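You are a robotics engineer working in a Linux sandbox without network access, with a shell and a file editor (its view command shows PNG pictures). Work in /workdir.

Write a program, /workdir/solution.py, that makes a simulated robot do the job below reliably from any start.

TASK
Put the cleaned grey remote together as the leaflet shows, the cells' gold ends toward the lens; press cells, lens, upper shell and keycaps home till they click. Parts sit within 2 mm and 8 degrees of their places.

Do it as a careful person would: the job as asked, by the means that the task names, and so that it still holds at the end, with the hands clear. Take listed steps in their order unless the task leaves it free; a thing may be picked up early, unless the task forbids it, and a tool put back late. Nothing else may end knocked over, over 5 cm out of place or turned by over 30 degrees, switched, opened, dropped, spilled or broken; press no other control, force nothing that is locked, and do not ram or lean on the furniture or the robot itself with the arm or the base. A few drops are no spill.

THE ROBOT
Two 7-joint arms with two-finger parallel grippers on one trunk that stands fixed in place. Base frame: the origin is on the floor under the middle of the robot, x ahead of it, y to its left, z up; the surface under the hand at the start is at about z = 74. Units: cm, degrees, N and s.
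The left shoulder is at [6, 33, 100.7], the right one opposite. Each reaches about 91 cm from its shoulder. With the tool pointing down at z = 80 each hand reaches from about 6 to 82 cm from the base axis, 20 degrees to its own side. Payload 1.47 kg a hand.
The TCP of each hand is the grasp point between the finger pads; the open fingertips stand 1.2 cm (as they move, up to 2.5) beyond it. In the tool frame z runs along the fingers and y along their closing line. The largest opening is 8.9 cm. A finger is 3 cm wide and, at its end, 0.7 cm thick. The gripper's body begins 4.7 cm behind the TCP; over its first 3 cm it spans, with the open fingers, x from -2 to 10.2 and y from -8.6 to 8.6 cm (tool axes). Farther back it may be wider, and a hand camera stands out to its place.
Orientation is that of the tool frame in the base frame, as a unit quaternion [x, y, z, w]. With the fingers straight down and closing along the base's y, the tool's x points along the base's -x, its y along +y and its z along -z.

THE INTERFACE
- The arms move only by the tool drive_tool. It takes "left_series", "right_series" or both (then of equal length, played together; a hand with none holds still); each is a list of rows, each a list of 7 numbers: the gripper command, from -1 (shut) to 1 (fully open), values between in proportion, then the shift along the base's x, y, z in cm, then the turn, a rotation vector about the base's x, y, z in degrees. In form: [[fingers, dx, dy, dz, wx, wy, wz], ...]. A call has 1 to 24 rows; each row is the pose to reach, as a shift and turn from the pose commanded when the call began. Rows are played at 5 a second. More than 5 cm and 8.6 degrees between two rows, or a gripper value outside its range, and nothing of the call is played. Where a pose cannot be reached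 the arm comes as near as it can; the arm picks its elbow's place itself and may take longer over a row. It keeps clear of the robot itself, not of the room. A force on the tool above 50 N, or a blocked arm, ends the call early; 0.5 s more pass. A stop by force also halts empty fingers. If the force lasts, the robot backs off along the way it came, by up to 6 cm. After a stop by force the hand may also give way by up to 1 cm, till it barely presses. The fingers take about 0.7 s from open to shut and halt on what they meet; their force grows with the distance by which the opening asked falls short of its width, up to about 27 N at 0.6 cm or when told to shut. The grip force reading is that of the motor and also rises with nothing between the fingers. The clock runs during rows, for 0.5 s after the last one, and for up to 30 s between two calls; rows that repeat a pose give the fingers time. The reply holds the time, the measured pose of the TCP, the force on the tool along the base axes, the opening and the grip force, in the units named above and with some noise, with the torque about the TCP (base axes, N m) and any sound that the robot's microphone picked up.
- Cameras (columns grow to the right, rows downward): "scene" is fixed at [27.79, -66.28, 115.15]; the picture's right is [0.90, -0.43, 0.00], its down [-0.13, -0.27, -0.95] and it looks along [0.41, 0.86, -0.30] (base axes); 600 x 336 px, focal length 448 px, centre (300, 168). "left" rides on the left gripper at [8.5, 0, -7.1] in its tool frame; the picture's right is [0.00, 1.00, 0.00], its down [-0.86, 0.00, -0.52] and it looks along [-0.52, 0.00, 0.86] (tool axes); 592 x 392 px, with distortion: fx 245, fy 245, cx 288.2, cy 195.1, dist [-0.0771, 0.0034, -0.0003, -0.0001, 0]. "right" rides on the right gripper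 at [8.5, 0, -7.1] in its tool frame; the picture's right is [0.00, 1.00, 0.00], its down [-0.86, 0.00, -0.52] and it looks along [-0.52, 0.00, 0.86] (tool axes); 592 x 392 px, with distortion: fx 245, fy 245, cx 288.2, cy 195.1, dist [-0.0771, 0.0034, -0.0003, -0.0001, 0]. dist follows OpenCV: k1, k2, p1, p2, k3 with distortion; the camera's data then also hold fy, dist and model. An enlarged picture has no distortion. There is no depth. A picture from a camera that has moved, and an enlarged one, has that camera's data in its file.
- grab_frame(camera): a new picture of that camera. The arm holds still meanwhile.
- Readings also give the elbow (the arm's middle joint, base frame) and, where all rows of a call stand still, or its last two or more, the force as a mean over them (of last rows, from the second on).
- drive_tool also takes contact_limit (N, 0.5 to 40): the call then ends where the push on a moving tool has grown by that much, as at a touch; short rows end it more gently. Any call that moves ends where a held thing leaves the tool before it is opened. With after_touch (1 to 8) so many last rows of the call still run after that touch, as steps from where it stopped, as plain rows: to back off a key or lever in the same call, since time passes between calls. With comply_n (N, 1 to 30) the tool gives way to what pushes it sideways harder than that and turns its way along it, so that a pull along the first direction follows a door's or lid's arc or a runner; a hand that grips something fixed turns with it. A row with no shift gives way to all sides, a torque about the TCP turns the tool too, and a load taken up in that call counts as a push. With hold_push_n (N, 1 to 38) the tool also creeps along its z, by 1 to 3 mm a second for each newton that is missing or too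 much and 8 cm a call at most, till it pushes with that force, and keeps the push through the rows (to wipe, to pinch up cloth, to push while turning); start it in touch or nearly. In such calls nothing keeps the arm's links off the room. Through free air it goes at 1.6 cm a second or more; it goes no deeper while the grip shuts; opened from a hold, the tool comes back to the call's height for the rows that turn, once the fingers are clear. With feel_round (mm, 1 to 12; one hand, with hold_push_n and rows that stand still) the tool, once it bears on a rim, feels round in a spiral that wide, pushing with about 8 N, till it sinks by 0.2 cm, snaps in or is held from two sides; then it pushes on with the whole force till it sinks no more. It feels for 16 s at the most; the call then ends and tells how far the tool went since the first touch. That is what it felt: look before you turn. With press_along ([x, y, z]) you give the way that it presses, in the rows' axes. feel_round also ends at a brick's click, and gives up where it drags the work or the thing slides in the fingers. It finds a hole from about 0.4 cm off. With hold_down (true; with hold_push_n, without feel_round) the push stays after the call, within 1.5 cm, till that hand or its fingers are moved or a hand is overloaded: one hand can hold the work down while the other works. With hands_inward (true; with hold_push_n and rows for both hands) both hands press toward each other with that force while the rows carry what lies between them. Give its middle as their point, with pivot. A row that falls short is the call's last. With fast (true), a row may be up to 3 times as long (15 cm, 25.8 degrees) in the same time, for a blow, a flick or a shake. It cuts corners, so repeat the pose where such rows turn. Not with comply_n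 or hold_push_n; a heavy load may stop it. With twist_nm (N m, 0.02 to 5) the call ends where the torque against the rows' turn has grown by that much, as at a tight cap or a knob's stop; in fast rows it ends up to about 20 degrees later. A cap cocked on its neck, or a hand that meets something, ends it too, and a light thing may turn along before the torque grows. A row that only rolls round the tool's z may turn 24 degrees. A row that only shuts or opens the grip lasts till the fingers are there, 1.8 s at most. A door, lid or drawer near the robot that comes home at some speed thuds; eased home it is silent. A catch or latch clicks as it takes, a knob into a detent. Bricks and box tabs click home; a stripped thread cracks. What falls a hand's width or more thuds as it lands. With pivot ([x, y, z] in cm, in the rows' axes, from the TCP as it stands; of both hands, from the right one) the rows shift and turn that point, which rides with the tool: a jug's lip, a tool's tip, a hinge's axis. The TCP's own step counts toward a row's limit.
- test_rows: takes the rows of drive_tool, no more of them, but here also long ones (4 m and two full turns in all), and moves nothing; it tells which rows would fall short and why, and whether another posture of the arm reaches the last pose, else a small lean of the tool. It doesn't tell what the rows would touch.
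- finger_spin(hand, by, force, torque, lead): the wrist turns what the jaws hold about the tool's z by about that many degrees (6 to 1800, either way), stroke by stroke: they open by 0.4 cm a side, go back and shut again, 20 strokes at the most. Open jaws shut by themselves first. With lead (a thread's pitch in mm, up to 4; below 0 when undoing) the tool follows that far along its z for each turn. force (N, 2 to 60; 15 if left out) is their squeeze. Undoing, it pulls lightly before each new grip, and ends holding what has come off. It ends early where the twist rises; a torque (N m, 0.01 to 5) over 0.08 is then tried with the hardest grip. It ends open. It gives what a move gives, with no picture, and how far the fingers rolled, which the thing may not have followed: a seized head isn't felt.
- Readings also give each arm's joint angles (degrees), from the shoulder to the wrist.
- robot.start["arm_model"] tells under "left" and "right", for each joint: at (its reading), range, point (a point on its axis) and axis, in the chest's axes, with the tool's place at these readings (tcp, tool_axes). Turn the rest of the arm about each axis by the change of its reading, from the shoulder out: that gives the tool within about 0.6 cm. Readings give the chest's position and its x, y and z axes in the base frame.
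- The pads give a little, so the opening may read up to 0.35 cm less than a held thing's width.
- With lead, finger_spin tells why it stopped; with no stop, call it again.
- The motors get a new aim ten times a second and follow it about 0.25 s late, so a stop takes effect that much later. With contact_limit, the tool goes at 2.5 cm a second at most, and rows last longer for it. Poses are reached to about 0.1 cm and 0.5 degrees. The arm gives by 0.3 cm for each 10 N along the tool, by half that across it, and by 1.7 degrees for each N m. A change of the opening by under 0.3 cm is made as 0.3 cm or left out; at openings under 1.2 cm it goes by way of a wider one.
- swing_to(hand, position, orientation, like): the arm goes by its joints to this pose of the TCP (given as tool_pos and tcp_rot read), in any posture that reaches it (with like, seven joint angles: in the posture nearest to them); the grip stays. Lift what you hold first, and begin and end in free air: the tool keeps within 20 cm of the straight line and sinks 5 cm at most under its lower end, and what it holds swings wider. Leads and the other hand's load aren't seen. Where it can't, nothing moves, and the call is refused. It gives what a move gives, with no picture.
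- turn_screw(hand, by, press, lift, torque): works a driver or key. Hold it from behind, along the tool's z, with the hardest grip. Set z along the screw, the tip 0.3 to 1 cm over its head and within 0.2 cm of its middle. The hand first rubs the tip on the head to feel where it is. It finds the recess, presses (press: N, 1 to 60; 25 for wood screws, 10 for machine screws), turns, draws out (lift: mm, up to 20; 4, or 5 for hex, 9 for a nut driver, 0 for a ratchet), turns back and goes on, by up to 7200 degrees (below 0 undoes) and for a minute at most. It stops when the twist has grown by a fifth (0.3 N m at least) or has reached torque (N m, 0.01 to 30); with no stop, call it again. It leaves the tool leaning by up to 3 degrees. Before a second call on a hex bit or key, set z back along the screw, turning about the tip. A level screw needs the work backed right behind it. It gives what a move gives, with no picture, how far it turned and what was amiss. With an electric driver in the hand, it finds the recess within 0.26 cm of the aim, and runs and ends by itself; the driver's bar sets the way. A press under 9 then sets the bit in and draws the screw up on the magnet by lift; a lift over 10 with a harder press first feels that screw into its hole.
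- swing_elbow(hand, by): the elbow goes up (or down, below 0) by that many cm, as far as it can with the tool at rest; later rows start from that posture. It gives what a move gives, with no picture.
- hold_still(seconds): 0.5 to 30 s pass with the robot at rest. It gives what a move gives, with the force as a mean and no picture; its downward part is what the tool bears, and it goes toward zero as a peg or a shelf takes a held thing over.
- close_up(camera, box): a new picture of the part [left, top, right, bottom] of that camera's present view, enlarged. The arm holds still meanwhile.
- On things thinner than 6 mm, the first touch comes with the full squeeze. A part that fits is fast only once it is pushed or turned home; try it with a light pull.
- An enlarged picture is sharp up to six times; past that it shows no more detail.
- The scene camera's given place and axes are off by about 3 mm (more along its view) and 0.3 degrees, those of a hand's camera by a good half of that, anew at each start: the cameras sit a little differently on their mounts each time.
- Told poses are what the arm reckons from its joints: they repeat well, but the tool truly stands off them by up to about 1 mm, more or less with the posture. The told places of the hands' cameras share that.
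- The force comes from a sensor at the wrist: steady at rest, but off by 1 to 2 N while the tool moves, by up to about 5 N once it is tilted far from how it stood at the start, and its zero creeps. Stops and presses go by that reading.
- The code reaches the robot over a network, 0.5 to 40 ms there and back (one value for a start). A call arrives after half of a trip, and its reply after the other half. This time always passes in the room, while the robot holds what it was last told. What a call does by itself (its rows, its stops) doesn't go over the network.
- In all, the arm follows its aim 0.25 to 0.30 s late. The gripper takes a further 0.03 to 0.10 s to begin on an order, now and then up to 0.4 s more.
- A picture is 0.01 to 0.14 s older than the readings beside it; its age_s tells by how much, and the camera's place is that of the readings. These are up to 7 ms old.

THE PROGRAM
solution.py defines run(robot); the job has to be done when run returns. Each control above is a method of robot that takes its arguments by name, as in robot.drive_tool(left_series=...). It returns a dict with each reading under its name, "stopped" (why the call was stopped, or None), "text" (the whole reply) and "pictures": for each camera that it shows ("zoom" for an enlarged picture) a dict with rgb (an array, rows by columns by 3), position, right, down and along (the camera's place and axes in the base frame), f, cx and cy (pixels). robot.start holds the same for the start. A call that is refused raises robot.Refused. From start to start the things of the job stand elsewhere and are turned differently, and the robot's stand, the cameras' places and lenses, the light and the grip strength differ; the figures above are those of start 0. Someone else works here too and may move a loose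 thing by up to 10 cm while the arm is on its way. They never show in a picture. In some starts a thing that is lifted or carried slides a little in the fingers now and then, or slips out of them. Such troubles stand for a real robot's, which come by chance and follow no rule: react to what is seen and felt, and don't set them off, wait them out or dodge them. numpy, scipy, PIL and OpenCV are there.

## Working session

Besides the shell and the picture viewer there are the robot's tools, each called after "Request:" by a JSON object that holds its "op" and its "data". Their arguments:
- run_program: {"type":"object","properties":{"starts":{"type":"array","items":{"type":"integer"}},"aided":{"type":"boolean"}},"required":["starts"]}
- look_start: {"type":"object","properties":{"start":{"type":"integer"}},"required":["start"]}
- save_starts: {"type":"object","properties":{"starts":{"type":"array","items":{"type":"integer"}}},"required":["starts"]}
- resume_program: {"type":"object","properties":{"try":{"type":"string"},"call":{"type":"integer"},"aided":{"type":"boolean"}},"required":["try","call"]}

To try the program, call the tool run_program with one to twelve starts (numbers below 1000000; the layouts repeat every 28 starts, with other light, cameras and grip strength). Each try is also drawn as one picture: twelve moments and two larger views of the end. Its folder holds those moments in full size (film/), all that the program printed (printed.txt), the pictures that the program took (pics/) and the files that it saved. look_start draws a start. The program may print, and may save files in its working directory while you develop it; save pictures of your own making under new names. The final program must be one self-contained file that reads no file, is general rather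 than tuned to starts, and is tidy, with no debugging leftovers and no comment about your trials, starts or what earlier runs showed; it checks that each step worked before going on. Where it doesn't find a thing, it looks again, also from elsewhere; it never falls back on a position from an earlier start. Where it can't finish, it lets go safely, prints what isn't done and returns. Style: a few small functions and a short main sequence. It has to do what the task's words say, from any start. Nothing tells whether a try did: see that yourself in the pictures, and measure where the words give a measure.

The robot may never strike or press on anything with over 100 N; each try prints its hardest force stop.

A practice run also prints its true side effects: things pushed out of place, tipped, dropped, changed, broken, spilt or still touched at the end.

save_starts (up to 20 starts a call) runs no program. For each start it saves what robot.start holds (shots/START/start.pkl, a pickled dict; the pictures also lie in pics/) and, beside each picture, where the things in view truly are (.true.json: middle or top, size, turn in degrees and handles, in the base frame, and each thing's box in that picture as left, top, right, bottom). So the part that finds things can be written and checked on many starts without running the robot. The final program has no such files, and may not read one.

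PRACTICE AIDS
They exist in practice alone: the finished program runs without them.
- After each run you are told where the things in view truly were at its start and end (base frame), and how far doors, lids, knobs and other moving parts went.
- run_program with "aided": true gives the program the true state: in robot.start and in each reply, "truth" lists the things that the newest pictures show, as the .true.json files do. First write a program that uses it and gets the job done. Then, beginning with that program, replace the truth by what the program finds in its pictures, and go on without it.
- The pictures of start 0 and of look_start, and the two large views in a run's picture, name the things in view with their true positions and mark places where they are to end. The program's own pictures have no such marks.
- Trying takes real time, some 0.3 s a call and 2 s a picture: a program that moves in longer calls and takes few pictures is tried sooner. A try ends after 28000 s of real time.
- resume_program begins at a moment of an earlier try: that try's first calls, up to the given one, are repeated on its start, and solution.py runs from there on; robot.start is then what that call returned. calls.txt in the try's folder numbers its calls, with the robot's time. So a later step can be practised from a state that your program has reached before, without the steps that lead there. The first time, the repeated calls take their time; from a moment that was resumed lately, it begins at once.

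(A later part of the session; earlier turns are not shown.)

View /tmp/a.png

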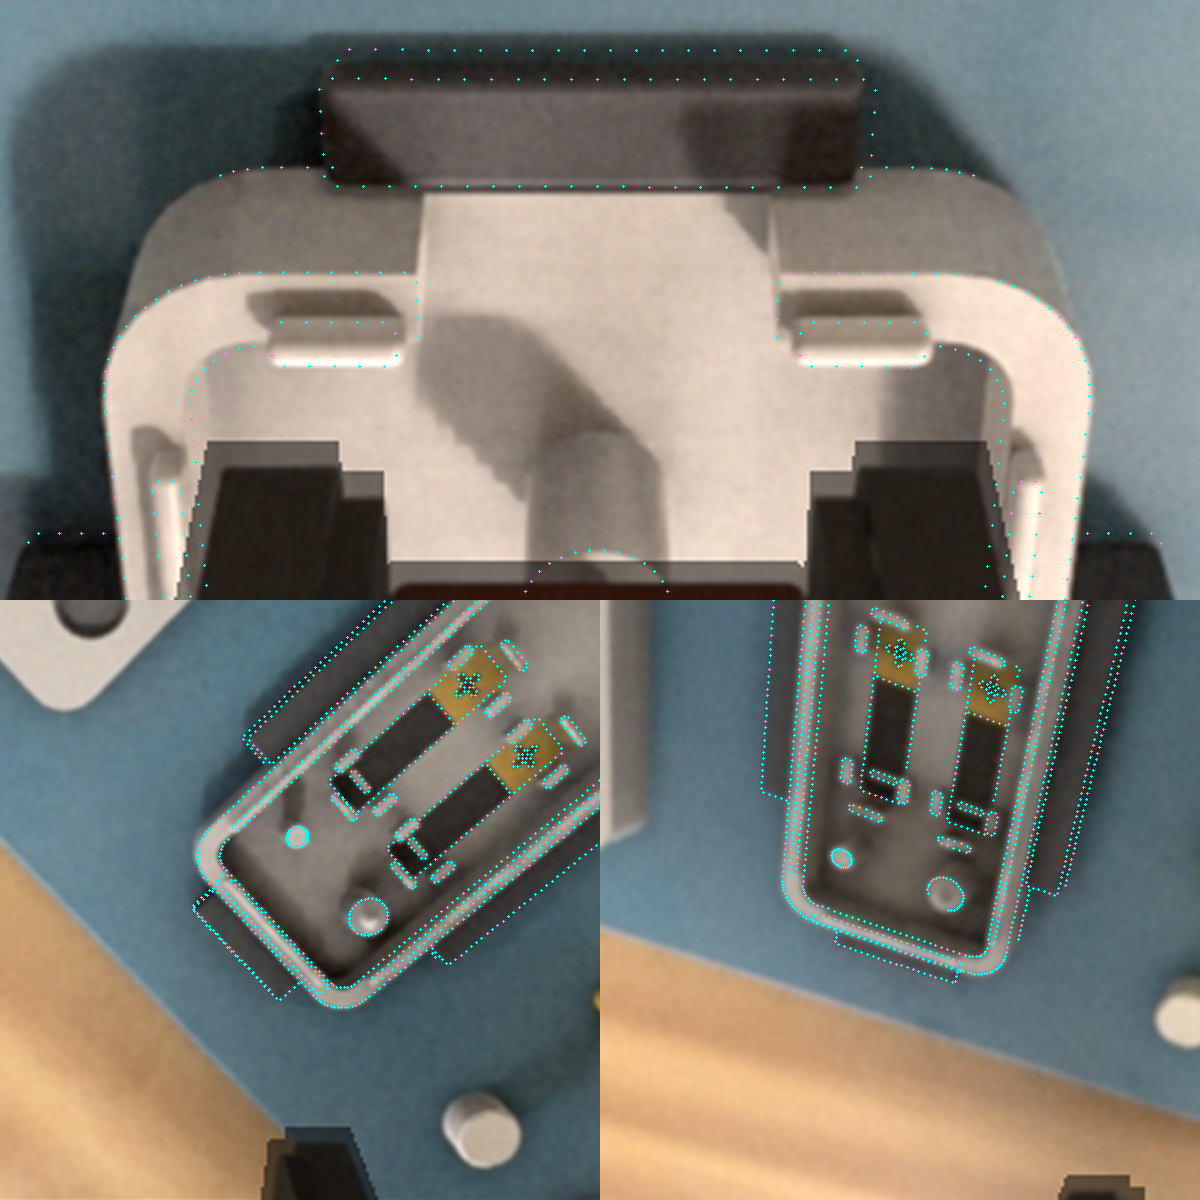

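```bash
cd /workdir && cat build.sh && wc -l src/*.py && cat src/1_geom.py src/2_arm.py
```

```text
#!/bin/bash
cd /workdir
if [ "$1" = final ]; then cat src/*.py | grep -v '#D$' > solution.py; else cat src/*.py dev/hook.py $1 > solution.py; fi
python3 -m py_compile solution.py && wc -l solution.py
  107 src/1_geom.py
  168 src/2_arm.py
  100 src/3_parts.py
  277 src/4_see.py
  171 src/5_plan.py
  400 src/6_job.py
 1223 total
"""Puts the remote together: cells, lens, board, key mat, upper shell, keycaps.

Lengths are in cm and angles in degrees. A pose is a 4x4 matrix in the base frame.
"""
from collections import namedtuple
from copy import copy
from itertools import product

import cv2
import numpy as np
from numpy.linalg import inv, norm
from scipy.linalg import block_diag
from scipy.ndimage import gaussian_filter1d
from scipy.spatial import ConvexHull
from scipy.spatial.transform import Rotation

X, Y, Z = np.eye(3)
TABLE, MAT = 74.0, 74.9                 # heights of the table and of the work mat on it
SUPPORT = 0.7                           # height of the blocks under the circuit board and the key mat


class Trouble(Exception):
    """A step that did not work out."""


class Slip(Trouble):
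    """The fingers lost their part."""


# ---------------------------------------------------------------- geometry

def pose(place=(0, 0, 0), rot=np.eye(3)):
    place, rot = np.asarray(place, float), np.asarray(rot)
    out = np.zeros(np.broadcast_shapes(place.shape[:-1], rot.shape[:-2]) + (4, 4))
    out[..., :3, :3], out[..., :3, 3], out[..., 3, 3] = rot, place, 1
    return out


def spin(axis, degrees):
    """Pose, or poses, turned about a unit axis."""
    a = np.radians(degrees)[..., None, None]
    k = np.cross(np.eye(3), axis)
    return pose(rot=np.eye(3) + np.sin(a) * k + (1 - np.cos(a)) * (k @ k))


def moved(frames, steps):
    """Poses after small steps: a shift in cm and a turn about their own middle in radians."""
    return pose(frames[..., :3, 3] + steps[..., :3], Rotation.from_rotvec(steps[..., 3:]).as_matrix() @ frames[..., :3, :3])


def between(a, b):
    """The step that leads from pose a to pose b."""
    return np.r_[b[:3, 3] - a[:3, 3], Rotation.from_matrix(b[:3, :3] @ a[:3, :3].T).as_rotvec()]


def put(frame, points):
    """Points of a frame (or of many) in its parent's axes."""
    return np.asarray(points) @ np.swapaxes(frame[..., :3, :3], -1, -2) + frame[..., None, :3, 3]


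def unit(v):
    return v / (norm(v, axis=-1, keepdims=True) + 1e-12)


def angle(a, b):
    return np.degrees(np.arccos(np.clip((unit(a) * unit(b)).sum(-1), -1, 1)))


def lattice(*axes):
    return np.array(list(product(*axes)), float)


def ring(length, width, radius, z, centre=(0, 0)):
    """Level rectangle with round corners, counter-clockwise."""
    a = np.radians(np.linspace(0, 90, 9) + np.arange(0, 360, 90)[:, None])
    corner = np.array([[1, 1], [-1, 1], [-1, -1], [1, -1]]) * [length / 2 - radius, width / 2 - radius]
    xy = corner[:, None] + radius * np.stack([np.cos(a), np.sin(a)], -1) + centre
    return np.c_[xy.reshape(-1, 2), np.full(36, z)]


def disc(diameter, z, centre=(0, 0)):
    return ring(diameter, diameter, diameter / 2, z, centre)


def fill(image, points, value):
    """Paints the convex hull of the points, given in pixels."""
    hull = cv2.convexHull(np.round(np.clip(points, -1e5, 1e5) * 16).astype(np.int32))
    cv2.fillConvexPoly(image, hull, value, cv2.LINE_8, 4)


class Relief:
    """The height of convex blocks over a level ground."""
    CORNER, CELL = np.array([-12, -75]), 0.05

    def __init__(self, blocks, ground=TABLE):
        self.height = np.full((3000, 2500), ground, np.float32)
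        for block in sorted(blocks, key=lambda b: b[:, 2].max()):
            fill(self.height, (block[:, :2] - self.CORNER) / self.CELL, float(block[:, 2].max()))

    def at(self, points):
        i = np.clip(((points[..., :2] - self.CORNER) / self.CELL + 0.5).astype(int), 0, [2499, 2999])
        return self.height[i[..., 1], i[..., 0]]

    def gap(self, frames, points):
        """How high the points of each frame keep above it all."""
        batches = (put(some, points) for some in np.array_split(frames, len(frames) // 1000 + 1))
        return np.concatenate([(p[..., 2] - self.at(p)).min(-1) for p in batches])


# ---------------------------------------------------------------- arms and hands

SHOULDER = {'left': np.array([6, 33, 100.7]), 'right': np.array([6, -33, 100.7])}
MIRROR = {'left': np.array([-1, 1, -1, 1, -1, 1, -1]), 'right': np.ones(7)}
UPPER_ARM, FOREARM, WRIST = np.array([[5.25, 0, 29.3], [-7.75, 0, 34.25], [-7.6, 0, 24.68]])
JOINT_LOW = np.array([-175, -116, -175, 23, -175, -95, -175])
JOINT_HIGH = np.array([175, 118, 175, 181, 175, 178, 175])
DOWN = spin(X, 180)                     # fingers down, camera on the far side
CAMERA = np.array([8.5, 0, -7.1])       # in the tool frame, as is BODY
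BODY = np.vstack([
    lattice([-2, 2], [-8.6, 0, 8.6], [-4.7]), lattice([-1.5, 1.5], [-6.5, 6.5], [-2]),
    lattice([-3.8, 3.8], [-5.3, 5.3], [-10, -15, -22]), lattice([-5.6], [-2.5, 2.5], [-8.3, -12.3]),
    lattice([7, 10.3], [-2.3, 2.3], [-5.5]), lattice([12.6], [-2.3, 2.3], [-8, -11])])
WIDE = 8.88


def tip(opening):
    """How far the fingertips stand beyond the TCP."""
    return np.sqrt(5.5 ** 2 - ((opening - 1.8) / 2) ** 2) - 3


def finger_blocks(opening):
    """Corners of the convex pieces of both fingers: pads, plates, ribs and links."""
    y, z = opening / 2, tip(opening)
    pad = lattice([-1.4, 1.4], [y, y + 0.2], [z - 3.7, z - 0.1])
    plate = lattice([-1.5, 1.5], [y + 0.2, y + 0.7], [z - 3.8, z])
    rib = lattice([-0.75, 0.75], [y + 0.7, y + 1.4], [z - 3.8, z - 1])
    link = np.r_[lattice([-1.6, 1.6], [y, y + 2.3], [z - 3.4]), lattice([-2, 2], [0.7 * y, y + 5], [-4.7])]
    return [block * [1, s, 1] for block in (pad, plate, rib, link) for s in (1, -1)]


def finger_points(width, slack):
    """Points on the fingers' lower side as they shut on a width from `slack` farther out each."""
    y, z = width / 2, tip(width)
    edge = [(x, z) for x in np.linspace(0.09, 1.35, 8)] + [(1.46, z - 0.04)]
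    edge += [(1.5, z - h) for h in (0.2, 0.5, 0.9, 1.3, 1.8, 2.5, 3.8)]
    points = [(x, y + t, h) for x, h in edge for t in np.linspace(0.12, 0.7 + slack, 4)]
    points += list(product((0, 0.38, 0.75), y + slack + np.array([0.9, 1.15, 1.38]), [z - 1]))
    points += list(product([1.6], [y + 0.3, y + 2.3], [z - 3.5]))
    return np.vstack([np.array(points) * [a, b, 1] for a in (1, -1) for b in (1, -1)])


def finger_edges(view, frame):
    """The outline of the pads and fingertips as the hand's camera sees it."""
    lines = [(-1.4, 0, -0.3), (-1.4, 0, -1.8)], [(-1.2, 0, -0.1), (1.2, 0, -0.1)], [(1.46, 0.27, -0.04), (1.46, 0.62, -0.04)]
    lines = (np.array(lines) + [0, view.opening / 2, tip(view.opening)])
    start, end = np.r_[lines, lines * [1, -1, 1]].transpose(1, 0, 2)
    return np.linspace(start, end, 25).reshape(-1, 3), np.tile(unit(end - start), (25, 1))


def tool_at(side, joints):
    """Tool poses for rows of joint angles."""
    q = (joints * MIRROR[side]).T
    elbow = pose(SHOULDER[side]) @ spin(Z, q[0]) @ spin(Y, q[1]) @ spin(Z, q[2]) @ pose(UPPER_ARM)
    wrist = elbow @ spin(Y, q[3]) @ pose(FOREARM) @ spin(Z, q[4]) @ spin(Y, q[5])
    return wrist @ pose(WRIST) @ spin(Z, q[6] + 180)


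def postures(side, tools):
    """The most natural joint angles for each tool pose, and their strain (inf: out of reach)."""
    def direction(v):
        return np.degrees(np.arctan2(v[..., 0], v[..., 2]))

    flange = tools[:, None] @ spin(Z, 180)
    t = np.einsum('nji,nj->ni', flange[:, 0, :3, :3], tools[:, :3, 3] - SHOULDER[side])[:, None]
    q5 = np.array([0, -20, 20, -45, 45.]) + np.zeros((len(tools), 1))
    arm = np.zeros(q5.shape + (3,))
    a, b = norm(UPPER_ARM), norm(FOREARM)
    for _ in range(5):
        y = -np.sin(np.radians(q5)) * arm[..., 0]
        square = t[..., 0] ** 2 + t[..., 1] ** 2 - y ** 2
        x = -np.sqrt(np.maximum(square, 0))
        span = np.stack([x, y, t[..., 2] + 0 * x], -1) - WRIST
        bend = np.degrees(np.arccos(np.clip(((span ** 2).sum(-1) - a * a - b * b) / (2 * a * b), -1, 1)))
        q4 = direction(UPPER_ARM) - direction(FOREARM) + bend
        arm = spin(Y, -q4)[..., :3, :3] @ UPPER_ARM + FOREARM
    q7 = np.degrees(np.arctan2(y, x) - np.arctan2(t[..., 1], t[..., 0]))
    q6 = np.degrees(np.arctan2(np.cos(np.radians(q5)) * arm[..., 0], arm[..., 2])) - direction(span)
    r = flange @ spin(Z, -q7) @ spin(Y, -q6) @ spin(Z, -q5) @ spin(Y, -q4)
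    lean = np.where(r[..., 2, 0] > 0, -1, 1)
    q1, q2, q3 = np.degrees([np.arctan2(lean * r[..., 1, 2], lean * r[..., 0, 2]),
                             lean * np.arccos(np.clip(r[..., 2, 2], -1, 1)),
                             np.arctan2(lean * r[..., 2, 1], -lean * r[..., 2, 0])])
    q = (np.stack([q1, q2, q3, q4, q5, q6, q7], -1) * MIRROR[side] + 180) % 360 - 180
    room = np.minimum(q - JOINT_LOW, JOINT_HIGH - q).min(-1)
    wrist = tools[:, None, 2, 3] - (flange @ spin(Z, -q7))[..., 2, :3] @ WRIST
    strain = (abs(q3) + abs(q5)) / 60 + abs(q[..., 6]) / 300 + np.maximum(0, 35 - room) / 12
    strain += np.maximum(0, 12 - abs(q[..., 5])) / 12
    strain[(room < 14) | (square < 1) | (abs(q3) > 70) | (wrist < TABLE + 7)] = np.inf
    best = np.arange(len(q)), strain.argmin(1)
    return q[best], strain[best]


def heading(side, point):
    """Direction from a shoulder to a point, seen from above."""
    d = point - SHOULDER[side]
    return np.degrees(np.arctan2(d[..., 1], d[..., 0]))


class Arm:
    def __init__(self, robot, side):
        self.robot, self.side = robot, side
        self.camera = CAMERA            # until it is gauged
        self.gain = np.full(3, 1 / 220, np.float32)
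        self.load = None                # the move whose part is in the fingers
        self.clicked = False
        self.read(robot.start)
        self.command = min(1.0, self.opening / WIDE * 2 - 1)

    def read(self, reply):
        side = self.side
        self.tool = pose(reply[side + '_tool_pos'], Rotation.from_quat(reply[side + '_tcp_rot']).as_matrix())
        self.joints = np.array(reply[side + '_joint angles'])
        self.force = np.array(reply[side + '_contact_force'])
        self.opening = reply[side + '_opening']
        self.stopped = reply.get('stopped')
        self.clicked |= any(word in str(reply.get('heard')) for word in ('snap', 'click'))
        if self.load and self.opening < self.load.width - 0.45:
            self.load = None
            raise Slip('it slipped out of the fingers')

    def shift(self, by, turn=(0, 0, 0), step=3.0, rest=0, **options):
        """A straight move from the commanded pose."""
        n = int(np.clip(np.ceil(max(norm(by) / step, norm(turn) / 7)), 1, 24 - rest))
        rows = [[self.command, *(np.r_[by, turn] * min(k / n, 1)).tolist()] for k in range(1, n + rest + 1)]
        self.read(self.robot.drive_tool(**{self.side + '_series': rows}, **options))

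    def line(self, goal, **options):
        """A straight move that makes up the way from the measured pose to the goal."""
        step = between(self.tool, goal)
        self.shift(step[:3], np.degrees(step[3:]), **options)

    def settle(self, goal, within=0.05):
        """Goes to a pose in free air, and again while friction in the joints leaves the hand beside it."""
        for _ in range(4):
            self.line(goal, step=1.5)
            if norm((self.tool - goal)[:2, 3]) < within:
                return

    def grip(self, opening):
        command = float(np.clip(opening / WIDE * 2 - 1, -1, 1))
        if command != self.command:
            self.command = command
            self.shift([0, 0, 0], rest=1)

    def swing(self, goal, joints):
        for _ in range(3):
            self.read(self.robot.swing_to(
                hand=self.side, position=goal[:3, 3].tolist(), like=joints.tolist(),
                orientation=Rotation.from_matrix(goal[:3, :3]).as_quat().tolist()))
            if norm(self.tool[:3, 3] - goal[:3, 3]) < 0.5:
                return
        raise Trouble(f'the {self.side} arm is held up')

    def snap(self, point, span):
        """A close-up of a point that takes in `span` cm above and below it."""
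        x, y, z = put(inv(self.tool), [point])[0] - self.camera
        depth = -0.517 * x + 0.856 * z
        uv = np.array([y, -0.856 * x - 0.517 * z]) / depth
        lens = self.robot.start['pictures'][self.side]
        size = np.array(lens['rgb'].shape[1::-1])
        half = size / 2 * np.clip(2 * lens['f'] * span / depth * np.sqrt(1 + uv @ uv) / size[1], 1 / 6, 0.97)
        middle = [lens['cx'], lens['cy']] + lens['f'] * uv * (1 + lens.get('dist', [0])[0] * uv @ uv)
        middle = np.clip(middle, half + 0.1, size - half - 0.1)
        reply = self.robot.close_up(camera=self.side, box=[*(middle - half).tolist(), *(middle + half).tolist()])
        return View(reply['pictures']['zoom'], self, point)
```

```bash
cd /workdir && cat src/3_parts.py src/4_see.py
```

```text
# ---------------------------------------------------------------- the parts

class Shape:
    """A convex body about its middle, with x along it and z up.

    `foot` and `top` are its bevels, of which a fine one shows as a single line, and `turns` counts the ways
    round that it fits. `marks` are further outlines that show from above, `bands` those that run round it.
    """

    def __init__(self, size, radius=0, foot=0, top=0, turns=1, marks=(), bands=(), solid=True):
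        self.size, self.radius, self.bevel = np.array(size, float), radius, foot
        self.turns = spin(Z, np.arange(turns) * 360 / turns)
        self.round, self.big = turns > 4, max(size) > 10
        length, width, height = size
        levels = [(foot, -height / 2), (0, foot - height / 2), (0, height / 2 - top), (top, height / 2)]
        self.points, drawn = (
            np.unique(np.vstack([ring(length - 2 * b, width - 2 * b, max(radius - b, 0), z) for b, z in some]).round(6), axis=0)
            for some in (levels, levels if top > 0.045 else levels[:2] + [(top / 2, (height - top) / 2)]))
        hull = ConvexHull(drawn)
        normal = hull.equations[:, :3]
        lines = [(*drawn[np.delete(hull.simplices[i], k)], normal[i], normal[j])
                 for (i, k), j in np.ndenumerate(hull.neighbors)
                 if solid and i < j and angle(normal[i], normal[j]) > 1]
        marks, bands = ([(a, b) for loop in loops for a, b in zip(loop, np.roll(loop, 1, 0)) if norm(a - b) > 1e-4]
                        for loops in (marks, bands))
        lines += [(a, b, Z, Z) for a, b in marks] + [(a, b, *[unit(np.cross(a - b, Z))] * 2) for a, b in bands]
        step, rows = 0.04 + length / 150, []
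        for a, b, left, right in lines:
            n = int(np.ceil(norm(b - a) / step))
            rows += [(a + (b - a) * (k + 0.5) / n, (b - a) / n / step, left, right) for k in range(n)]
        self.stations = np.array(rows)
        self.crease = abs(angle(self.stations[:, 2], self.stations[:, 3]) - 12) > 11.5

    def edges(self, view, frame):
        """Points on the lines that a view shows, and the lines' directions there."""
        point, along, left, right = self.stations.transpose(1, 0, 2)
        sight = put(inv(frame), [view.eye]) - point
        a, b = (sight * left).sum(1) > 0, (sight * right).sum(1) > 0
        shown = (a != b) | (a & self.crease)
        return point[shown], along[shown]


class Tray(Shape):
    """Lines on blocks that hide one another."""

    def __init__(self, size, blocks, marks):
        super().__init__(size, marks=marks, solid=False)
        self.blocks, self.relief = blocks, Relief(blocks, 0)

    def edges(self, view, frame):
        point, along = self.stations[:, 0], self.stations[:, 1]
        sight = put(inv(frame), [view.eye]) - point
        way = point[:, None] + (sight / sight[:, 2:])[:, None] * np.arange(0.15, 1.8, 0.15)[:, None]
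        shown = (way[..., 2] > self.relief.at(way)).all(1)
        return point[shown], along[shown]


PINS = (6.6, 0), (-6.6, -1.2)
POCKETS = {6.9: (1.68, 1.68, 0.84), 3.2: (3.68, 1.59, 0.79), -0.9: (1.69, 1.69, 0.35),
           -3.7: (1.68, 1.68, 0.84), -6.5: (1.68, 1.68, 0.84)}

CELL = Shape((1.044, 1.044, 4.35), 0.522, 0.055, 0.05, turns=24, bands=[disc(1.044, 0.745)])
LENS = Shape((2, 0.8, 0.895), 0.1, 0.072, 0.03, turns=2)
ROUND = Shape((1.6, 1.6, 1.3), 0.8, 0.1, 0.082, turns=24)
SQUARE = Shape((1.6, 1.6, 1.32), 0.3, 0.11, 0.044, turns=4)
LONG = Shape((3.6, 1.5, 1.31), 0.75, 0.105, 0.044, turns=2)
BOARD = Shape((15, 4.4, 0.2), 0.3, marks=[disc(0.54, 0.1, c) for c in PINS])
KEY_MAT = Shape((15, 4.4, 0.3), 0.3, marks=[disc(0.54, 0.15, c) for c in PINS])
UPPER = Shape((17.6, 5.8, 1.5), 0.9, marks=[ring(*POCKETS[x], 0.75, (x, y)) for x in POCKETS for y in (1.4, -1.4)])
WORK_MAT = Shape((62, 24, MAT - TABLE))

# The lower shell in its jig. Its frame has the origin on the work mat and x toward the lens.
SIDES = 1, -1
JIG = [ring(12, 0.8, 0, 0.7, (0, 3.35 * s)) for s in SIDES] + [ring(0.7, 3.1, 0, 0.7, (9.2 * s, 0)) for s in SIDES]
RIBS = [ring(15.2, 0.18, 0, 1.5, (0, 2.53 * s)) for s in SIDES] + [ring(0.2, 0.8, 0, 1.5, (8.45, 1.5 * s)) for s in SIDES]
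LABELS = [ring(length, 1.04, 0, 0.3, (x, 1.1 * s)) for length, x in ((1.48, -1.54), (2.97, -3.765)) for s in SIDES]
RIM = [ring(17.6, 5.8, 0.9, 1.2), ring(16.6, 4.8, 0.4, 1.2)]
LOWER = Shape((17.6, 5.8, 2.4), 0.9, marks=JIG + RIBS + LABELS + RIM, solid=False)
LOWER_BLOCKS = JIG + RIBS + [ring(17.6, 5.8, 0.9, 0.3), ring(0.5, 5.8, 0, 1.2, (-8.55, 0))]
LOWER_BLOCKS += [ring(17.4, 0.5, 0, 1.2, (0, 2.65 * s)) for s in SIDES]
LOWER_BLOCKS += [ring(0.5, 1.8, 0, 1.2, (8.55, 1.95 * s)) for s in SIDES]
LOWER_BLOCKS += [disc(size, top, c) for c in PINS for size, top in ((1.0, 1.5), (0.5, 2.1))]
LOWER_BLOCKS += [disc(0.6, 1.5, c) for c in ((2, 1.7), (2, -1.7), (-6.6, 1.4))]
LOWER_BLOCKS += [ring(0.6, 0.25, 0, 0.85, (x, 1.1 * s + 0.68 * t)) for x in (-4.6, -1.4) for s in SIDES for t in SIDES]
LOWER_BLOCKS += [ring(0.2, 0.8, 0, 1.2, (x, 1.1 * s)) for x in (-5.4, -0.6) for s in SIDES]

# The leaflet's steps. `seat` is in the lower shell's frame. A part that clicks stands `proud` of it
# until it is pressed, and where the fingers have no room it may be let go from `drop` higher.
Part = namedtuple('Part', 'name shape colour seat proud drop')
STEPS = [Part('cell', CELL, 'gold', pose([-3.04, 1.08 * s, 0.825]) @ spin(Y, 90), 0.45, 0.05) for s in SIDES]
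STEPS += [Part('lens', LENS, 'red', pose([8.44, 0, 0.75]) @ spin(Z, 90), 0.1, 0.68),
          Part('circuit board', BOARD, 'green', pose([0, 0, 1.6]), 0, 0.25),
          Part('key mat', KEY_MAT, 'white', pose([0, 0, 1.85]), 0, 0.1),
          Part('upper shell', UPPER, 'white', pose([0, 0, 1.95]), 0.1, 0)]
STEPS += [Part(colour + ' keycap', shape, colour, pose([x, y, 2.95]), 0.1, 0) for colour, shape, x, y in (
    ('black', ROUND, 6.9, -1.4), ('red', ROUND, 6.9, 1.4), ('green', LONG, 3.2, -1.4), ('blue', LONG, 3.2, 1.4),
    ('yellow', SQUARE, -0.9, -1.4), ('orange', SQUARE, -0.9, 1.4), ('white', ROUND, -3.7, 1.4),
    ('white', ROUND, -3.7, -1.4), ('white', ROUND, -6.5, 1.4), ('white', ROUND, -6.5, -1.4))]


# ---------------------------------------------------------------- seeing

# Bounds on a pixel's share of red, its share of green, green less blue, and its brightness (the mat's: 1).
COLOURS = {
    'teal': ((0.0, 0.33), (0.325, 0.40), (-0.07, 0.07), (0.1, 9)),
    'wood': ((0.445, 0.58), (0.295, 0.35), (0.08, 0.19), (0.5, 9)),
    'blue': ((0.0, 0.36), (0.2, 0.36), (-1, -0.075), (0.1, 9)),
    'green': ((0.0, 0.42), (0.41, 1), (0.08, 1), (0.1, 9)),
    'red': ((0.40, 1), (0.0, 0.29), (-1, 0.12), (0.1, 9)),
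    'orange': ((0.58, 1), (0.22, 0.315), (0.16, 1), (0.3, 9)),
    'yellow': ((0.44, 1), (0.368, 0.5), (0.24, 1), (0.3, 9)),
    'gold': ((0.44, 0.62), (0.325, 0.368), (0.185, 0.32), (0.4, 9)),
    'white': ((0.345, 0.445), (0.31, 0.355), (0, 0.115), (0.75, 9)),
    'black': ((0.335, 0.49), (0.29, 0.37), (-0.03, 0.14), (0, 0.78))}
TEAL = np.array([0.275, 0.356, 0.369])
COMPASS = disc(2, 0)[:, :2].reshape(4, 9, 2)[:, :8].reshape(-1, 2).astype(np.float32)
RANDOM = np.random.default_rng(0)


class View:
    """An enlarged picture of a point, from a hand's camera."""

    def __init__(self, picture, arm, point):
        self.arm, self.tool, self.opening = arm, arm.tool, arm.opening
        self.offset = np.zeros(3)
        self.axes = np.array([picture['right'], picture['down'], picture['along']]).T
        self.f, self.centre = picture['f'], np.array([picture['cx'], picture['cy']])
        sight = (point - self.eye) @ self.axes
        self.scale = self.f / sight[2]      # pixels to the cm
        self.aim = unit(np.array([np.cross(Y, sight), np.cross(sight, np.cross(Y, sight)), sight])).T
        self.rgb = cv2.GaussianBlur(picture['rgb'].astype(np.float32), (0, 0), 0.7)
        self.grain = 0.3 + np.median(norm(self.rgb[2:] - self.rgb[:-2], axis=2))
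        self.clear = np.zeros(self.rgb.shape[:2], np.uint8)
        self.clear[3:-3, 3:-3] = 1

    @property
    def eye(self):
        return put(self.tool, [self.arm.camera])[0] + self.offset

    def project(self, points):
        q = (points - self.eye) @ self.axes
        return q[..., :2] / np.maximum(q[..., 2:], 0.5) * self.f + self.centre

    def ray(self, uv):
        return unit(np.insert((np.array(uv, float) - self.centre) / self.f, 2, 1, -1) @ self.axes.T)

    def on_level(self, uv, z):
        ray = self.ray(uv)
        return self.eye + ray * (z - self.eye[2]) / np.minimum(ray[..., 2:], -0.1)

    def from_hand(self):
        """The same view in the tool's frame."""
        view = copy(self)
        view.axes, view.tool = self.tool[:3, :3].T @ self.axes, np.eye(4)
        return view

    def shifted(self, by):
        """The same view with the camera moved across and along its line of sight."""
        view = copy(self)
        view.offset = self.axes @ self.aim @ by
        return view

    def without(self, blocks=()):
        """The same view with what the fingers and these convex bodies hide left out."""
        view, cover = copy(self), np.zeros_like(self.clear)
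        for block in [*blocks, *(put(self.tool, b) for b in finger_blocks(self.opening))]:
            fill(cover, self.project(block), 1)
        view.clear = self.clear & (1 - cv2.dilate(cover, np.ones((7, 7))))
        return view

    def mask(self, colour):
        rgb = cv2.GaussianBlur(self.rgb, (0, 0), 0.8) * self.arm.gain + 1e-3
        bright = rgb.sum(2)
        r, g, b = rgb.transpose(2, 0, 1) / bright
        within = [(low < v) & (v < high) for v, (low, high) in zip((r, g, g - b, bright), COLOURS[colour])]
        return np.all(within, 0) & (self.clear > 0)


def across(view, edges, frame, reach):
    """Looks across a model's lines in a picture. Per point: how a step of the frame and a shift of the camera
    move it across its line, the length that it stands for, and the contrast at each half pixel up to `reach`."""
    points, along = edges(view, frame)
    points, along = put(frame, points), along @ frame[:3, :3].T
    pixel = np.clip(view.project(points), 0, np.array(view.clear.shape[::-1]) - 1).astype(int)
    shown = view.clear[pixel[:, 1], pixel[:, 0]] > 0
    length = norm(np.cross(along, unit(points - view.eye)), axis=1) * shown
    shown[0] = True
    points, along, uv = points[shown], along[shown], view.project(points[shown])
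    tangent = unit(view.project(points + 0.01 * along) - uv)
    normal = tangent[:, ::-1] * [1, -1]
    line = uv[:, None] + np.arange(-reach - 1.5, reach + 1.6, 0.5)[:, None] * normal[:, None]
    profile = sum(cv2.remap(view.rgb, (line + t * tangent[:, None]).astype(np.float32), None, cv2.INTER_LINEAR,
                            borderMode=cv2.BORDER_REPLICATE) for t in np.arange(-4.5, 5, 1.5)) / 7
    gradient = np.stack([((view.project(points + 0.001 * a) - uv) * normal).sum(1) / 0.001 for a in (X, Y, Z)], 1)
    return (np.c_[gradient, np.cross(points - frame[:3, 3], gradient), -gradient @ view.axes @ view.aim], length[shown],
            norm(profile[:, 4:] - profile[:, :-4], axis=2) / view.grain)


def peaks(contrast):
    before, here, after = contrast[:, :-2], contrast[:, 1:-1], contrast[:, 2:]
    return np.where((here >= before) & (here > after), here ** 2 / (here ** 2 + 9), 0)


def vote(view, edges, frame, reach):
    """The camera's sideways shift, up to `reach` cm, that brings most of a model's lines onto edges."""
    pixels = np.ceil(reach * view.scale)
    gradient, length, contrast = across(view, edges, frame, pixels)
    merit = np.pad(gaussian_filter1d(peaks(contrast), 3) * length[:, None], [(0, 0), (1, 1)])
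    shifts = lattice(*[np.linspace(-reach, reach, 25)] * 2, [0])
    at = np.clip(2 * (shifts @ gradient[:, 6:].T + pixels) + 1.5, 0, merit.shape[1] - 1).astype(int)
    votes = merit[np.arange(len(merit)), at].sum(1) * (1 - 0.2 * (shifts ** 2).sum(1) / reach ** 2)
    return shifts[votes.argmax()]


def match(view, edges, frame, reach):
    """Per point of a model's lines: its gradient, the way to the nearest edge, that edge's strength, and its length."""
    gradient, length, contrast = across(view, edges, frame, reach)
    s = np.arange(-reach, reach + 0.1, 0.5)
    merit = peaks(contrast) * np.exp(-1.5 * (s / reach) ** 2)
    rows, best = np.arange(len(merit)), merit.argmax(1)
    before, here, after = (contrast[rows, best + k] for k in range(3))
    offset = s[best] + np.clip(0.25 * (before - after) / np.minimum(before - 2 * here + after, -1e-6), -0.5, 0.5)
    return np.c_[gradient, offset, (merit[rows, best] > 0) * (1 - 1 / (1 + (here / 1.5) ** 4)), length]


Fit = namedtuple('Fit', 'pose share evidence shifts')
FLAT, FREE = [0.2, 0.2, 0.005, 0.02, 0.02, 5], [0.2, 0.2, 0.2, 8, 8, 8]       # spreads for `fit`


def fit(views, edges, guess, spread, reaches=(0.25,), depth=0.1):
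    """Draws a model's lines onto the edges in the views, from up to `reach` cm away.

    `spread` tells how far the pose is likely to be from the guess (three shifts, three turns), and `depth`
    how far a camera is off along its line of sight. Several views may also be a little off sideways.
    """
    frame, n = guess, len(views)
    prior = np.r_[spread[:3], np.radians(spread[3:]), ([0.05 if n > 1 else 1e-4] * 2 + [depth]) * n] ** -2.0
    for reach in reaches:
        shifts = np.array([vote(view, edges, frame, reach) for view in views])
        for share in (0.6, 0.45, 0.3, 0.15, 0, 0):
            pixels = [max(3, round(reach * share * view.scale)) for view in views]
            found = [match(view.shifted(s), edges, frame, r) for view, s, r in zip(views, shifts, pixels)]
            offset, strength, length = np.vstack(found)[:, 9:].T
            gradient = np.c_[np.vstack(found)[:, :6], block_diag(*[f[:, 6:9] for f in found])]
            soft, step = np.repeat(pixels, [len(f) for f in found]) / 3, np.zeros(6 + 3 * n)
            for k in (2, 1.3, 1):
                weight = 0.2 * strength * length / (1 + ((offset - gradient @ step) / (k * soft)) ** 2) ** 2
                step = np.linalg.solve(gradient.T * weight @ gradient + np.diag(prior), gradient.T @ (weight * offset)
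                                       + prior * np.r_[between(frame, guess), -shifts.ravel()])
            frame, shifts = moved(frame, step[:6]), shifts + step[6:].reshape(n, 3)
    seen = strength * np.exp(-((offset - gradient @ step) / 1.2) ** 2)
    return Fit(frame, seen @ length / (length.sum() + 10), (seen - 0.5) @ length - prior[6:] @ shifts.ravel() ** 2 / 2, shifts)


def overlap(view, sums, points, frames):
    """Sums a picture over the outline of a convex body in many poses; `sums` run along its rows."""
    uv = view.project(put(frames, points)).astype(np.float32)
    corner = np.take_along_axis(uv, (COMPASS @ uv.transpose(0, 2, 1)).argmax(2)[..., None], 1)
    side = np.roll(corner, -1, 1) - corner
    top, height = corner[..., 1].min(1), np.ptp(corner[..., 1], axis=1)
    y = top[:, None] + height[:, None] * np.linspace(0.025, 0.975, 20, dtype=np.float32)
    down, up = side[..., 1] > 0.01, side[..., 1] < -0.01
    x = corner[..., :1] + (y[:, None] - corner[..., 1:]) * (side[..., 0] / np.where(down | up, side[..., 1], 1))[..., None]
    ends = np.where(down[..., None], x, 1e4).min(1), np.where(up[..., None], x, -1e4).max(1)
    right, left = (cv2.remap(sums, e, y, cv2.INTER_LINEAR, borderMode=cv2.BORDER_REPLICATE) for e in ends)
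    return (right - left).mean(1) * height


def evolve(score, frames, spread):
    """Breeds the best-scoring pose from a crowd of them."""
    for size in np.geomspace(1, 0.07, 12):
        frames = np.repeat(frames[np.argsort(-score(frames))[:15]], 10, 0)
        steps = RANDOM.normal(size=(len(frames), 6)) * size * spread
        steps *= RANDOM.random(steps.shape) < 0.6
        steps[::10] = 0
        frames = moved(frames, steps)
    return frames[score(frames).argmax()]


def patches(view, colour, z):
    """Outline and area of each patch of a colour, as seen on the level z."""
    mask = cv2.morphologyEx(view.mask(colour).astype(np.uint8), cv2.MORPH_OPEN, np.ones((5, 5)))
    for contour in cv2.findContours(mask, cv2.RETR_CCOMP, cv2.CHAIN_APPROX_NONE)[0]:
        if cv2.contourArea(contour, True) < 0:
            outline = view.on_level(contour[:, 0], z)
            yield outline, cv2.contourArea(outline[:, :2].astype(np.float32))


def rectangle(points, z):
    """Pose of the smallest rectangle round some points, with x along it."""
    centre, (a, b), turn = cv2.minAreaRect(points[:, :2].astype(np.float32))
    return pose([*centre, z]) @ spin(Z, turn + 90 * (b > a))


def regions(views):
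    """The work mat's outline, and outline, area and share of green of every big thing."""
    corner, step = np.array([35, -50]), 0.15
    y, x = np.mgrid[:730, :440] * step
    ground = np.dstack([x + corner[0], y + corner[1], 0 * x + MAT + 0.3])
    seen = np.zeros((4,) + x.shape, np.uint8)
    for view in views:
        uv = view.project(ground).astype(np.float32)
        for layer, mask in zip(seen, (view.clear, view.mask('teal'), view.mask('wood'), view.mask('green'))):
            layer |= cv2.remap(mask.astype(np.uint8), uv, None, cv2.INTER_NEAREST)
    shown, teal, wood, green = seen
    solid = cv2.morphologyEx(shown & (1 - (teal | wood)), cv2.MORPH_OPEN, np.ones((3, 3)))
    for contour in cv2.findContours(solid, cv2.RETR_EXTERNAL, cv2.CHAIN_APPROX_SIMPLE)[0]:
        cv2.drawContours(solid, [contour], 0, 1, -1)
    solid = cv2.morphologyEx(solid, cv2.MORPH_OPEN, cv2.getStructuringElement(cv2.MORPH_ELLIPSE, (17, 17)))
    count, labels = cv2.connectedComponents(solid)
    teal = cv2.morphologyEx(teal, cv2.MORPH_OPEN, np.ones((19, 19)))
    big = [labels == k for k in range(1, count)]
    return ground[teal > 0], [(ground[b], b.sum() * step ** 2, green[b].mean()) for b in big]


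def middle(views, colour, near):
    """Where the lines of sight through the nearest patch of a colour meet."""
    a, b = np.diag([1e-4, 1e-4, 0.01]), np.array([1e-4, 1e-4, 0.01]) * near
    for view in views:
        centres = [outline.mean(0) for outline, area in patches(view, colour, near[2]) if 0.25 < area < 15]
        if centres:
            ray = unit(min(centres, key=lambda c: norm(c - near)) - view.eye)
            a, b = a + np.eye(3) - np.outer(ray, ray), b + view.eye - ray * (ray @ view.eye)
    return np.linalg.solve(a, b)


def colour_score(shape, colour, views, near):
    """A function that tells how well poses of a part cover its colours in the views, in square cm."""
    paint = [(colour, shape.points)]
    if shape is CELL:
        paint = [('gold', np.maximum(shape.points, [-9, -9, 0.75])), ('black', np.minimum(shape.points, [9, 9, 0.75]))]
    layers = [(view, np.cumsum(view.mask(c) - 0.3 * view.clear, 1, np.float32), points,
               (norm(view.eye - near) / view.f) ** 2 / len(views)) for view in views for c, points in paint]
    return lambda frames: sum(scale * overlap(view, sums, points, frames) for view, sums, points, scale in layers)


def flatten(shape, frame):
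    """The nearest pose in which a part lies flat on the table, the work mat or, if it is a plate, its supports."""
    up = frame[2, :3]
    faces = np.array([unit(up * [1, 1, 0]), Z] if shape.round else [X, Y, Z])
    face = frame[:3, :3] @ faces[abs(faces @ up).argmax()]
    frame = moved(frame, np.r_[0, 0, 0, unit(np.cross(face * face[2], Z)) * np.arccos(min(1, abs(face[2])))])
    bottom = put(frame, shape.points)[:, 2].min() + shape.size[2] / 2 * (shape is LOWER)
    rises = np.array([TABLE, MAT, MAT + SUPPORT * (shape in (BOARD, KEY_MAT))]) - bottom
    return pose(min(rises, key=abs) * Z) @ frame


def locate(shape, colour, views, near):
    """Fits for the ways that a small part may lie, the likeliest first."""
    centre, score = middle(views, colour, near), colour_score(shape, colour, views, near)

    def judge(guess, flat, reaches):
        result = fit(views, shape.edges, *((flatten(shape, guess), FLAT) if flat else (guess, FREE)), reaches)
        odds = 15 * score(result.pose[None])[0] + 7 * flat + 3 * (result.pose[2, 2] > 0.9)
        return result._replace(evidence=result.evidence + len(views) * odds), flat

    rough = []
    for attitude, flat in product((np.eye(4), spin(X, 90), spin(Y, 90)), (True, False)):
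        spread = np.array([0.2, 0.2, 0.2, 0 if flat else 0.3, 0 if flat else 0.3, 0.2])
        frames = pose(centre) @ spin(Z, RANDOM.uniform(0, 360, 200)) @ attitude @ pose([0, 0, -1.5 * (shape is CELL)])
        frame = evolve(score, moved(frames, RANDOM.normal(size=(200, 6)) * spread), spread)
        rough.append(judge(frame, flat, (0.6, 0.25)))
    rough.sort(key=lambda pair: -pair[0].evidence)
    rolls = {CELL: [0], LENS: [0, 90, 180, 270]}.get(shape, [0, 180])
    fine = [judge(result.pose @ spin(X, roll), flat, (0.25, 0.15)) for result, flat in rough[:3] for roll in rolls]
    return sorted((result for result, _ in rough + fine), key=lambda result: -result.evidence)


def at_rest(views, shape, frame):
    """A fitted pose, made quite flat where it nearly is."""
    flat = flatten(shape, frame)
    step = between(frame, flat)
    if not -0.25 - 0.1 * shape.big < step[2] < 0.35 or norm(step[3:]) * shape.size.max() > 0.15 + 0.3 * shape.big:
        return frame
    return fit(views, shape.edges, flat, FLAT, (0.2,)).pose
```

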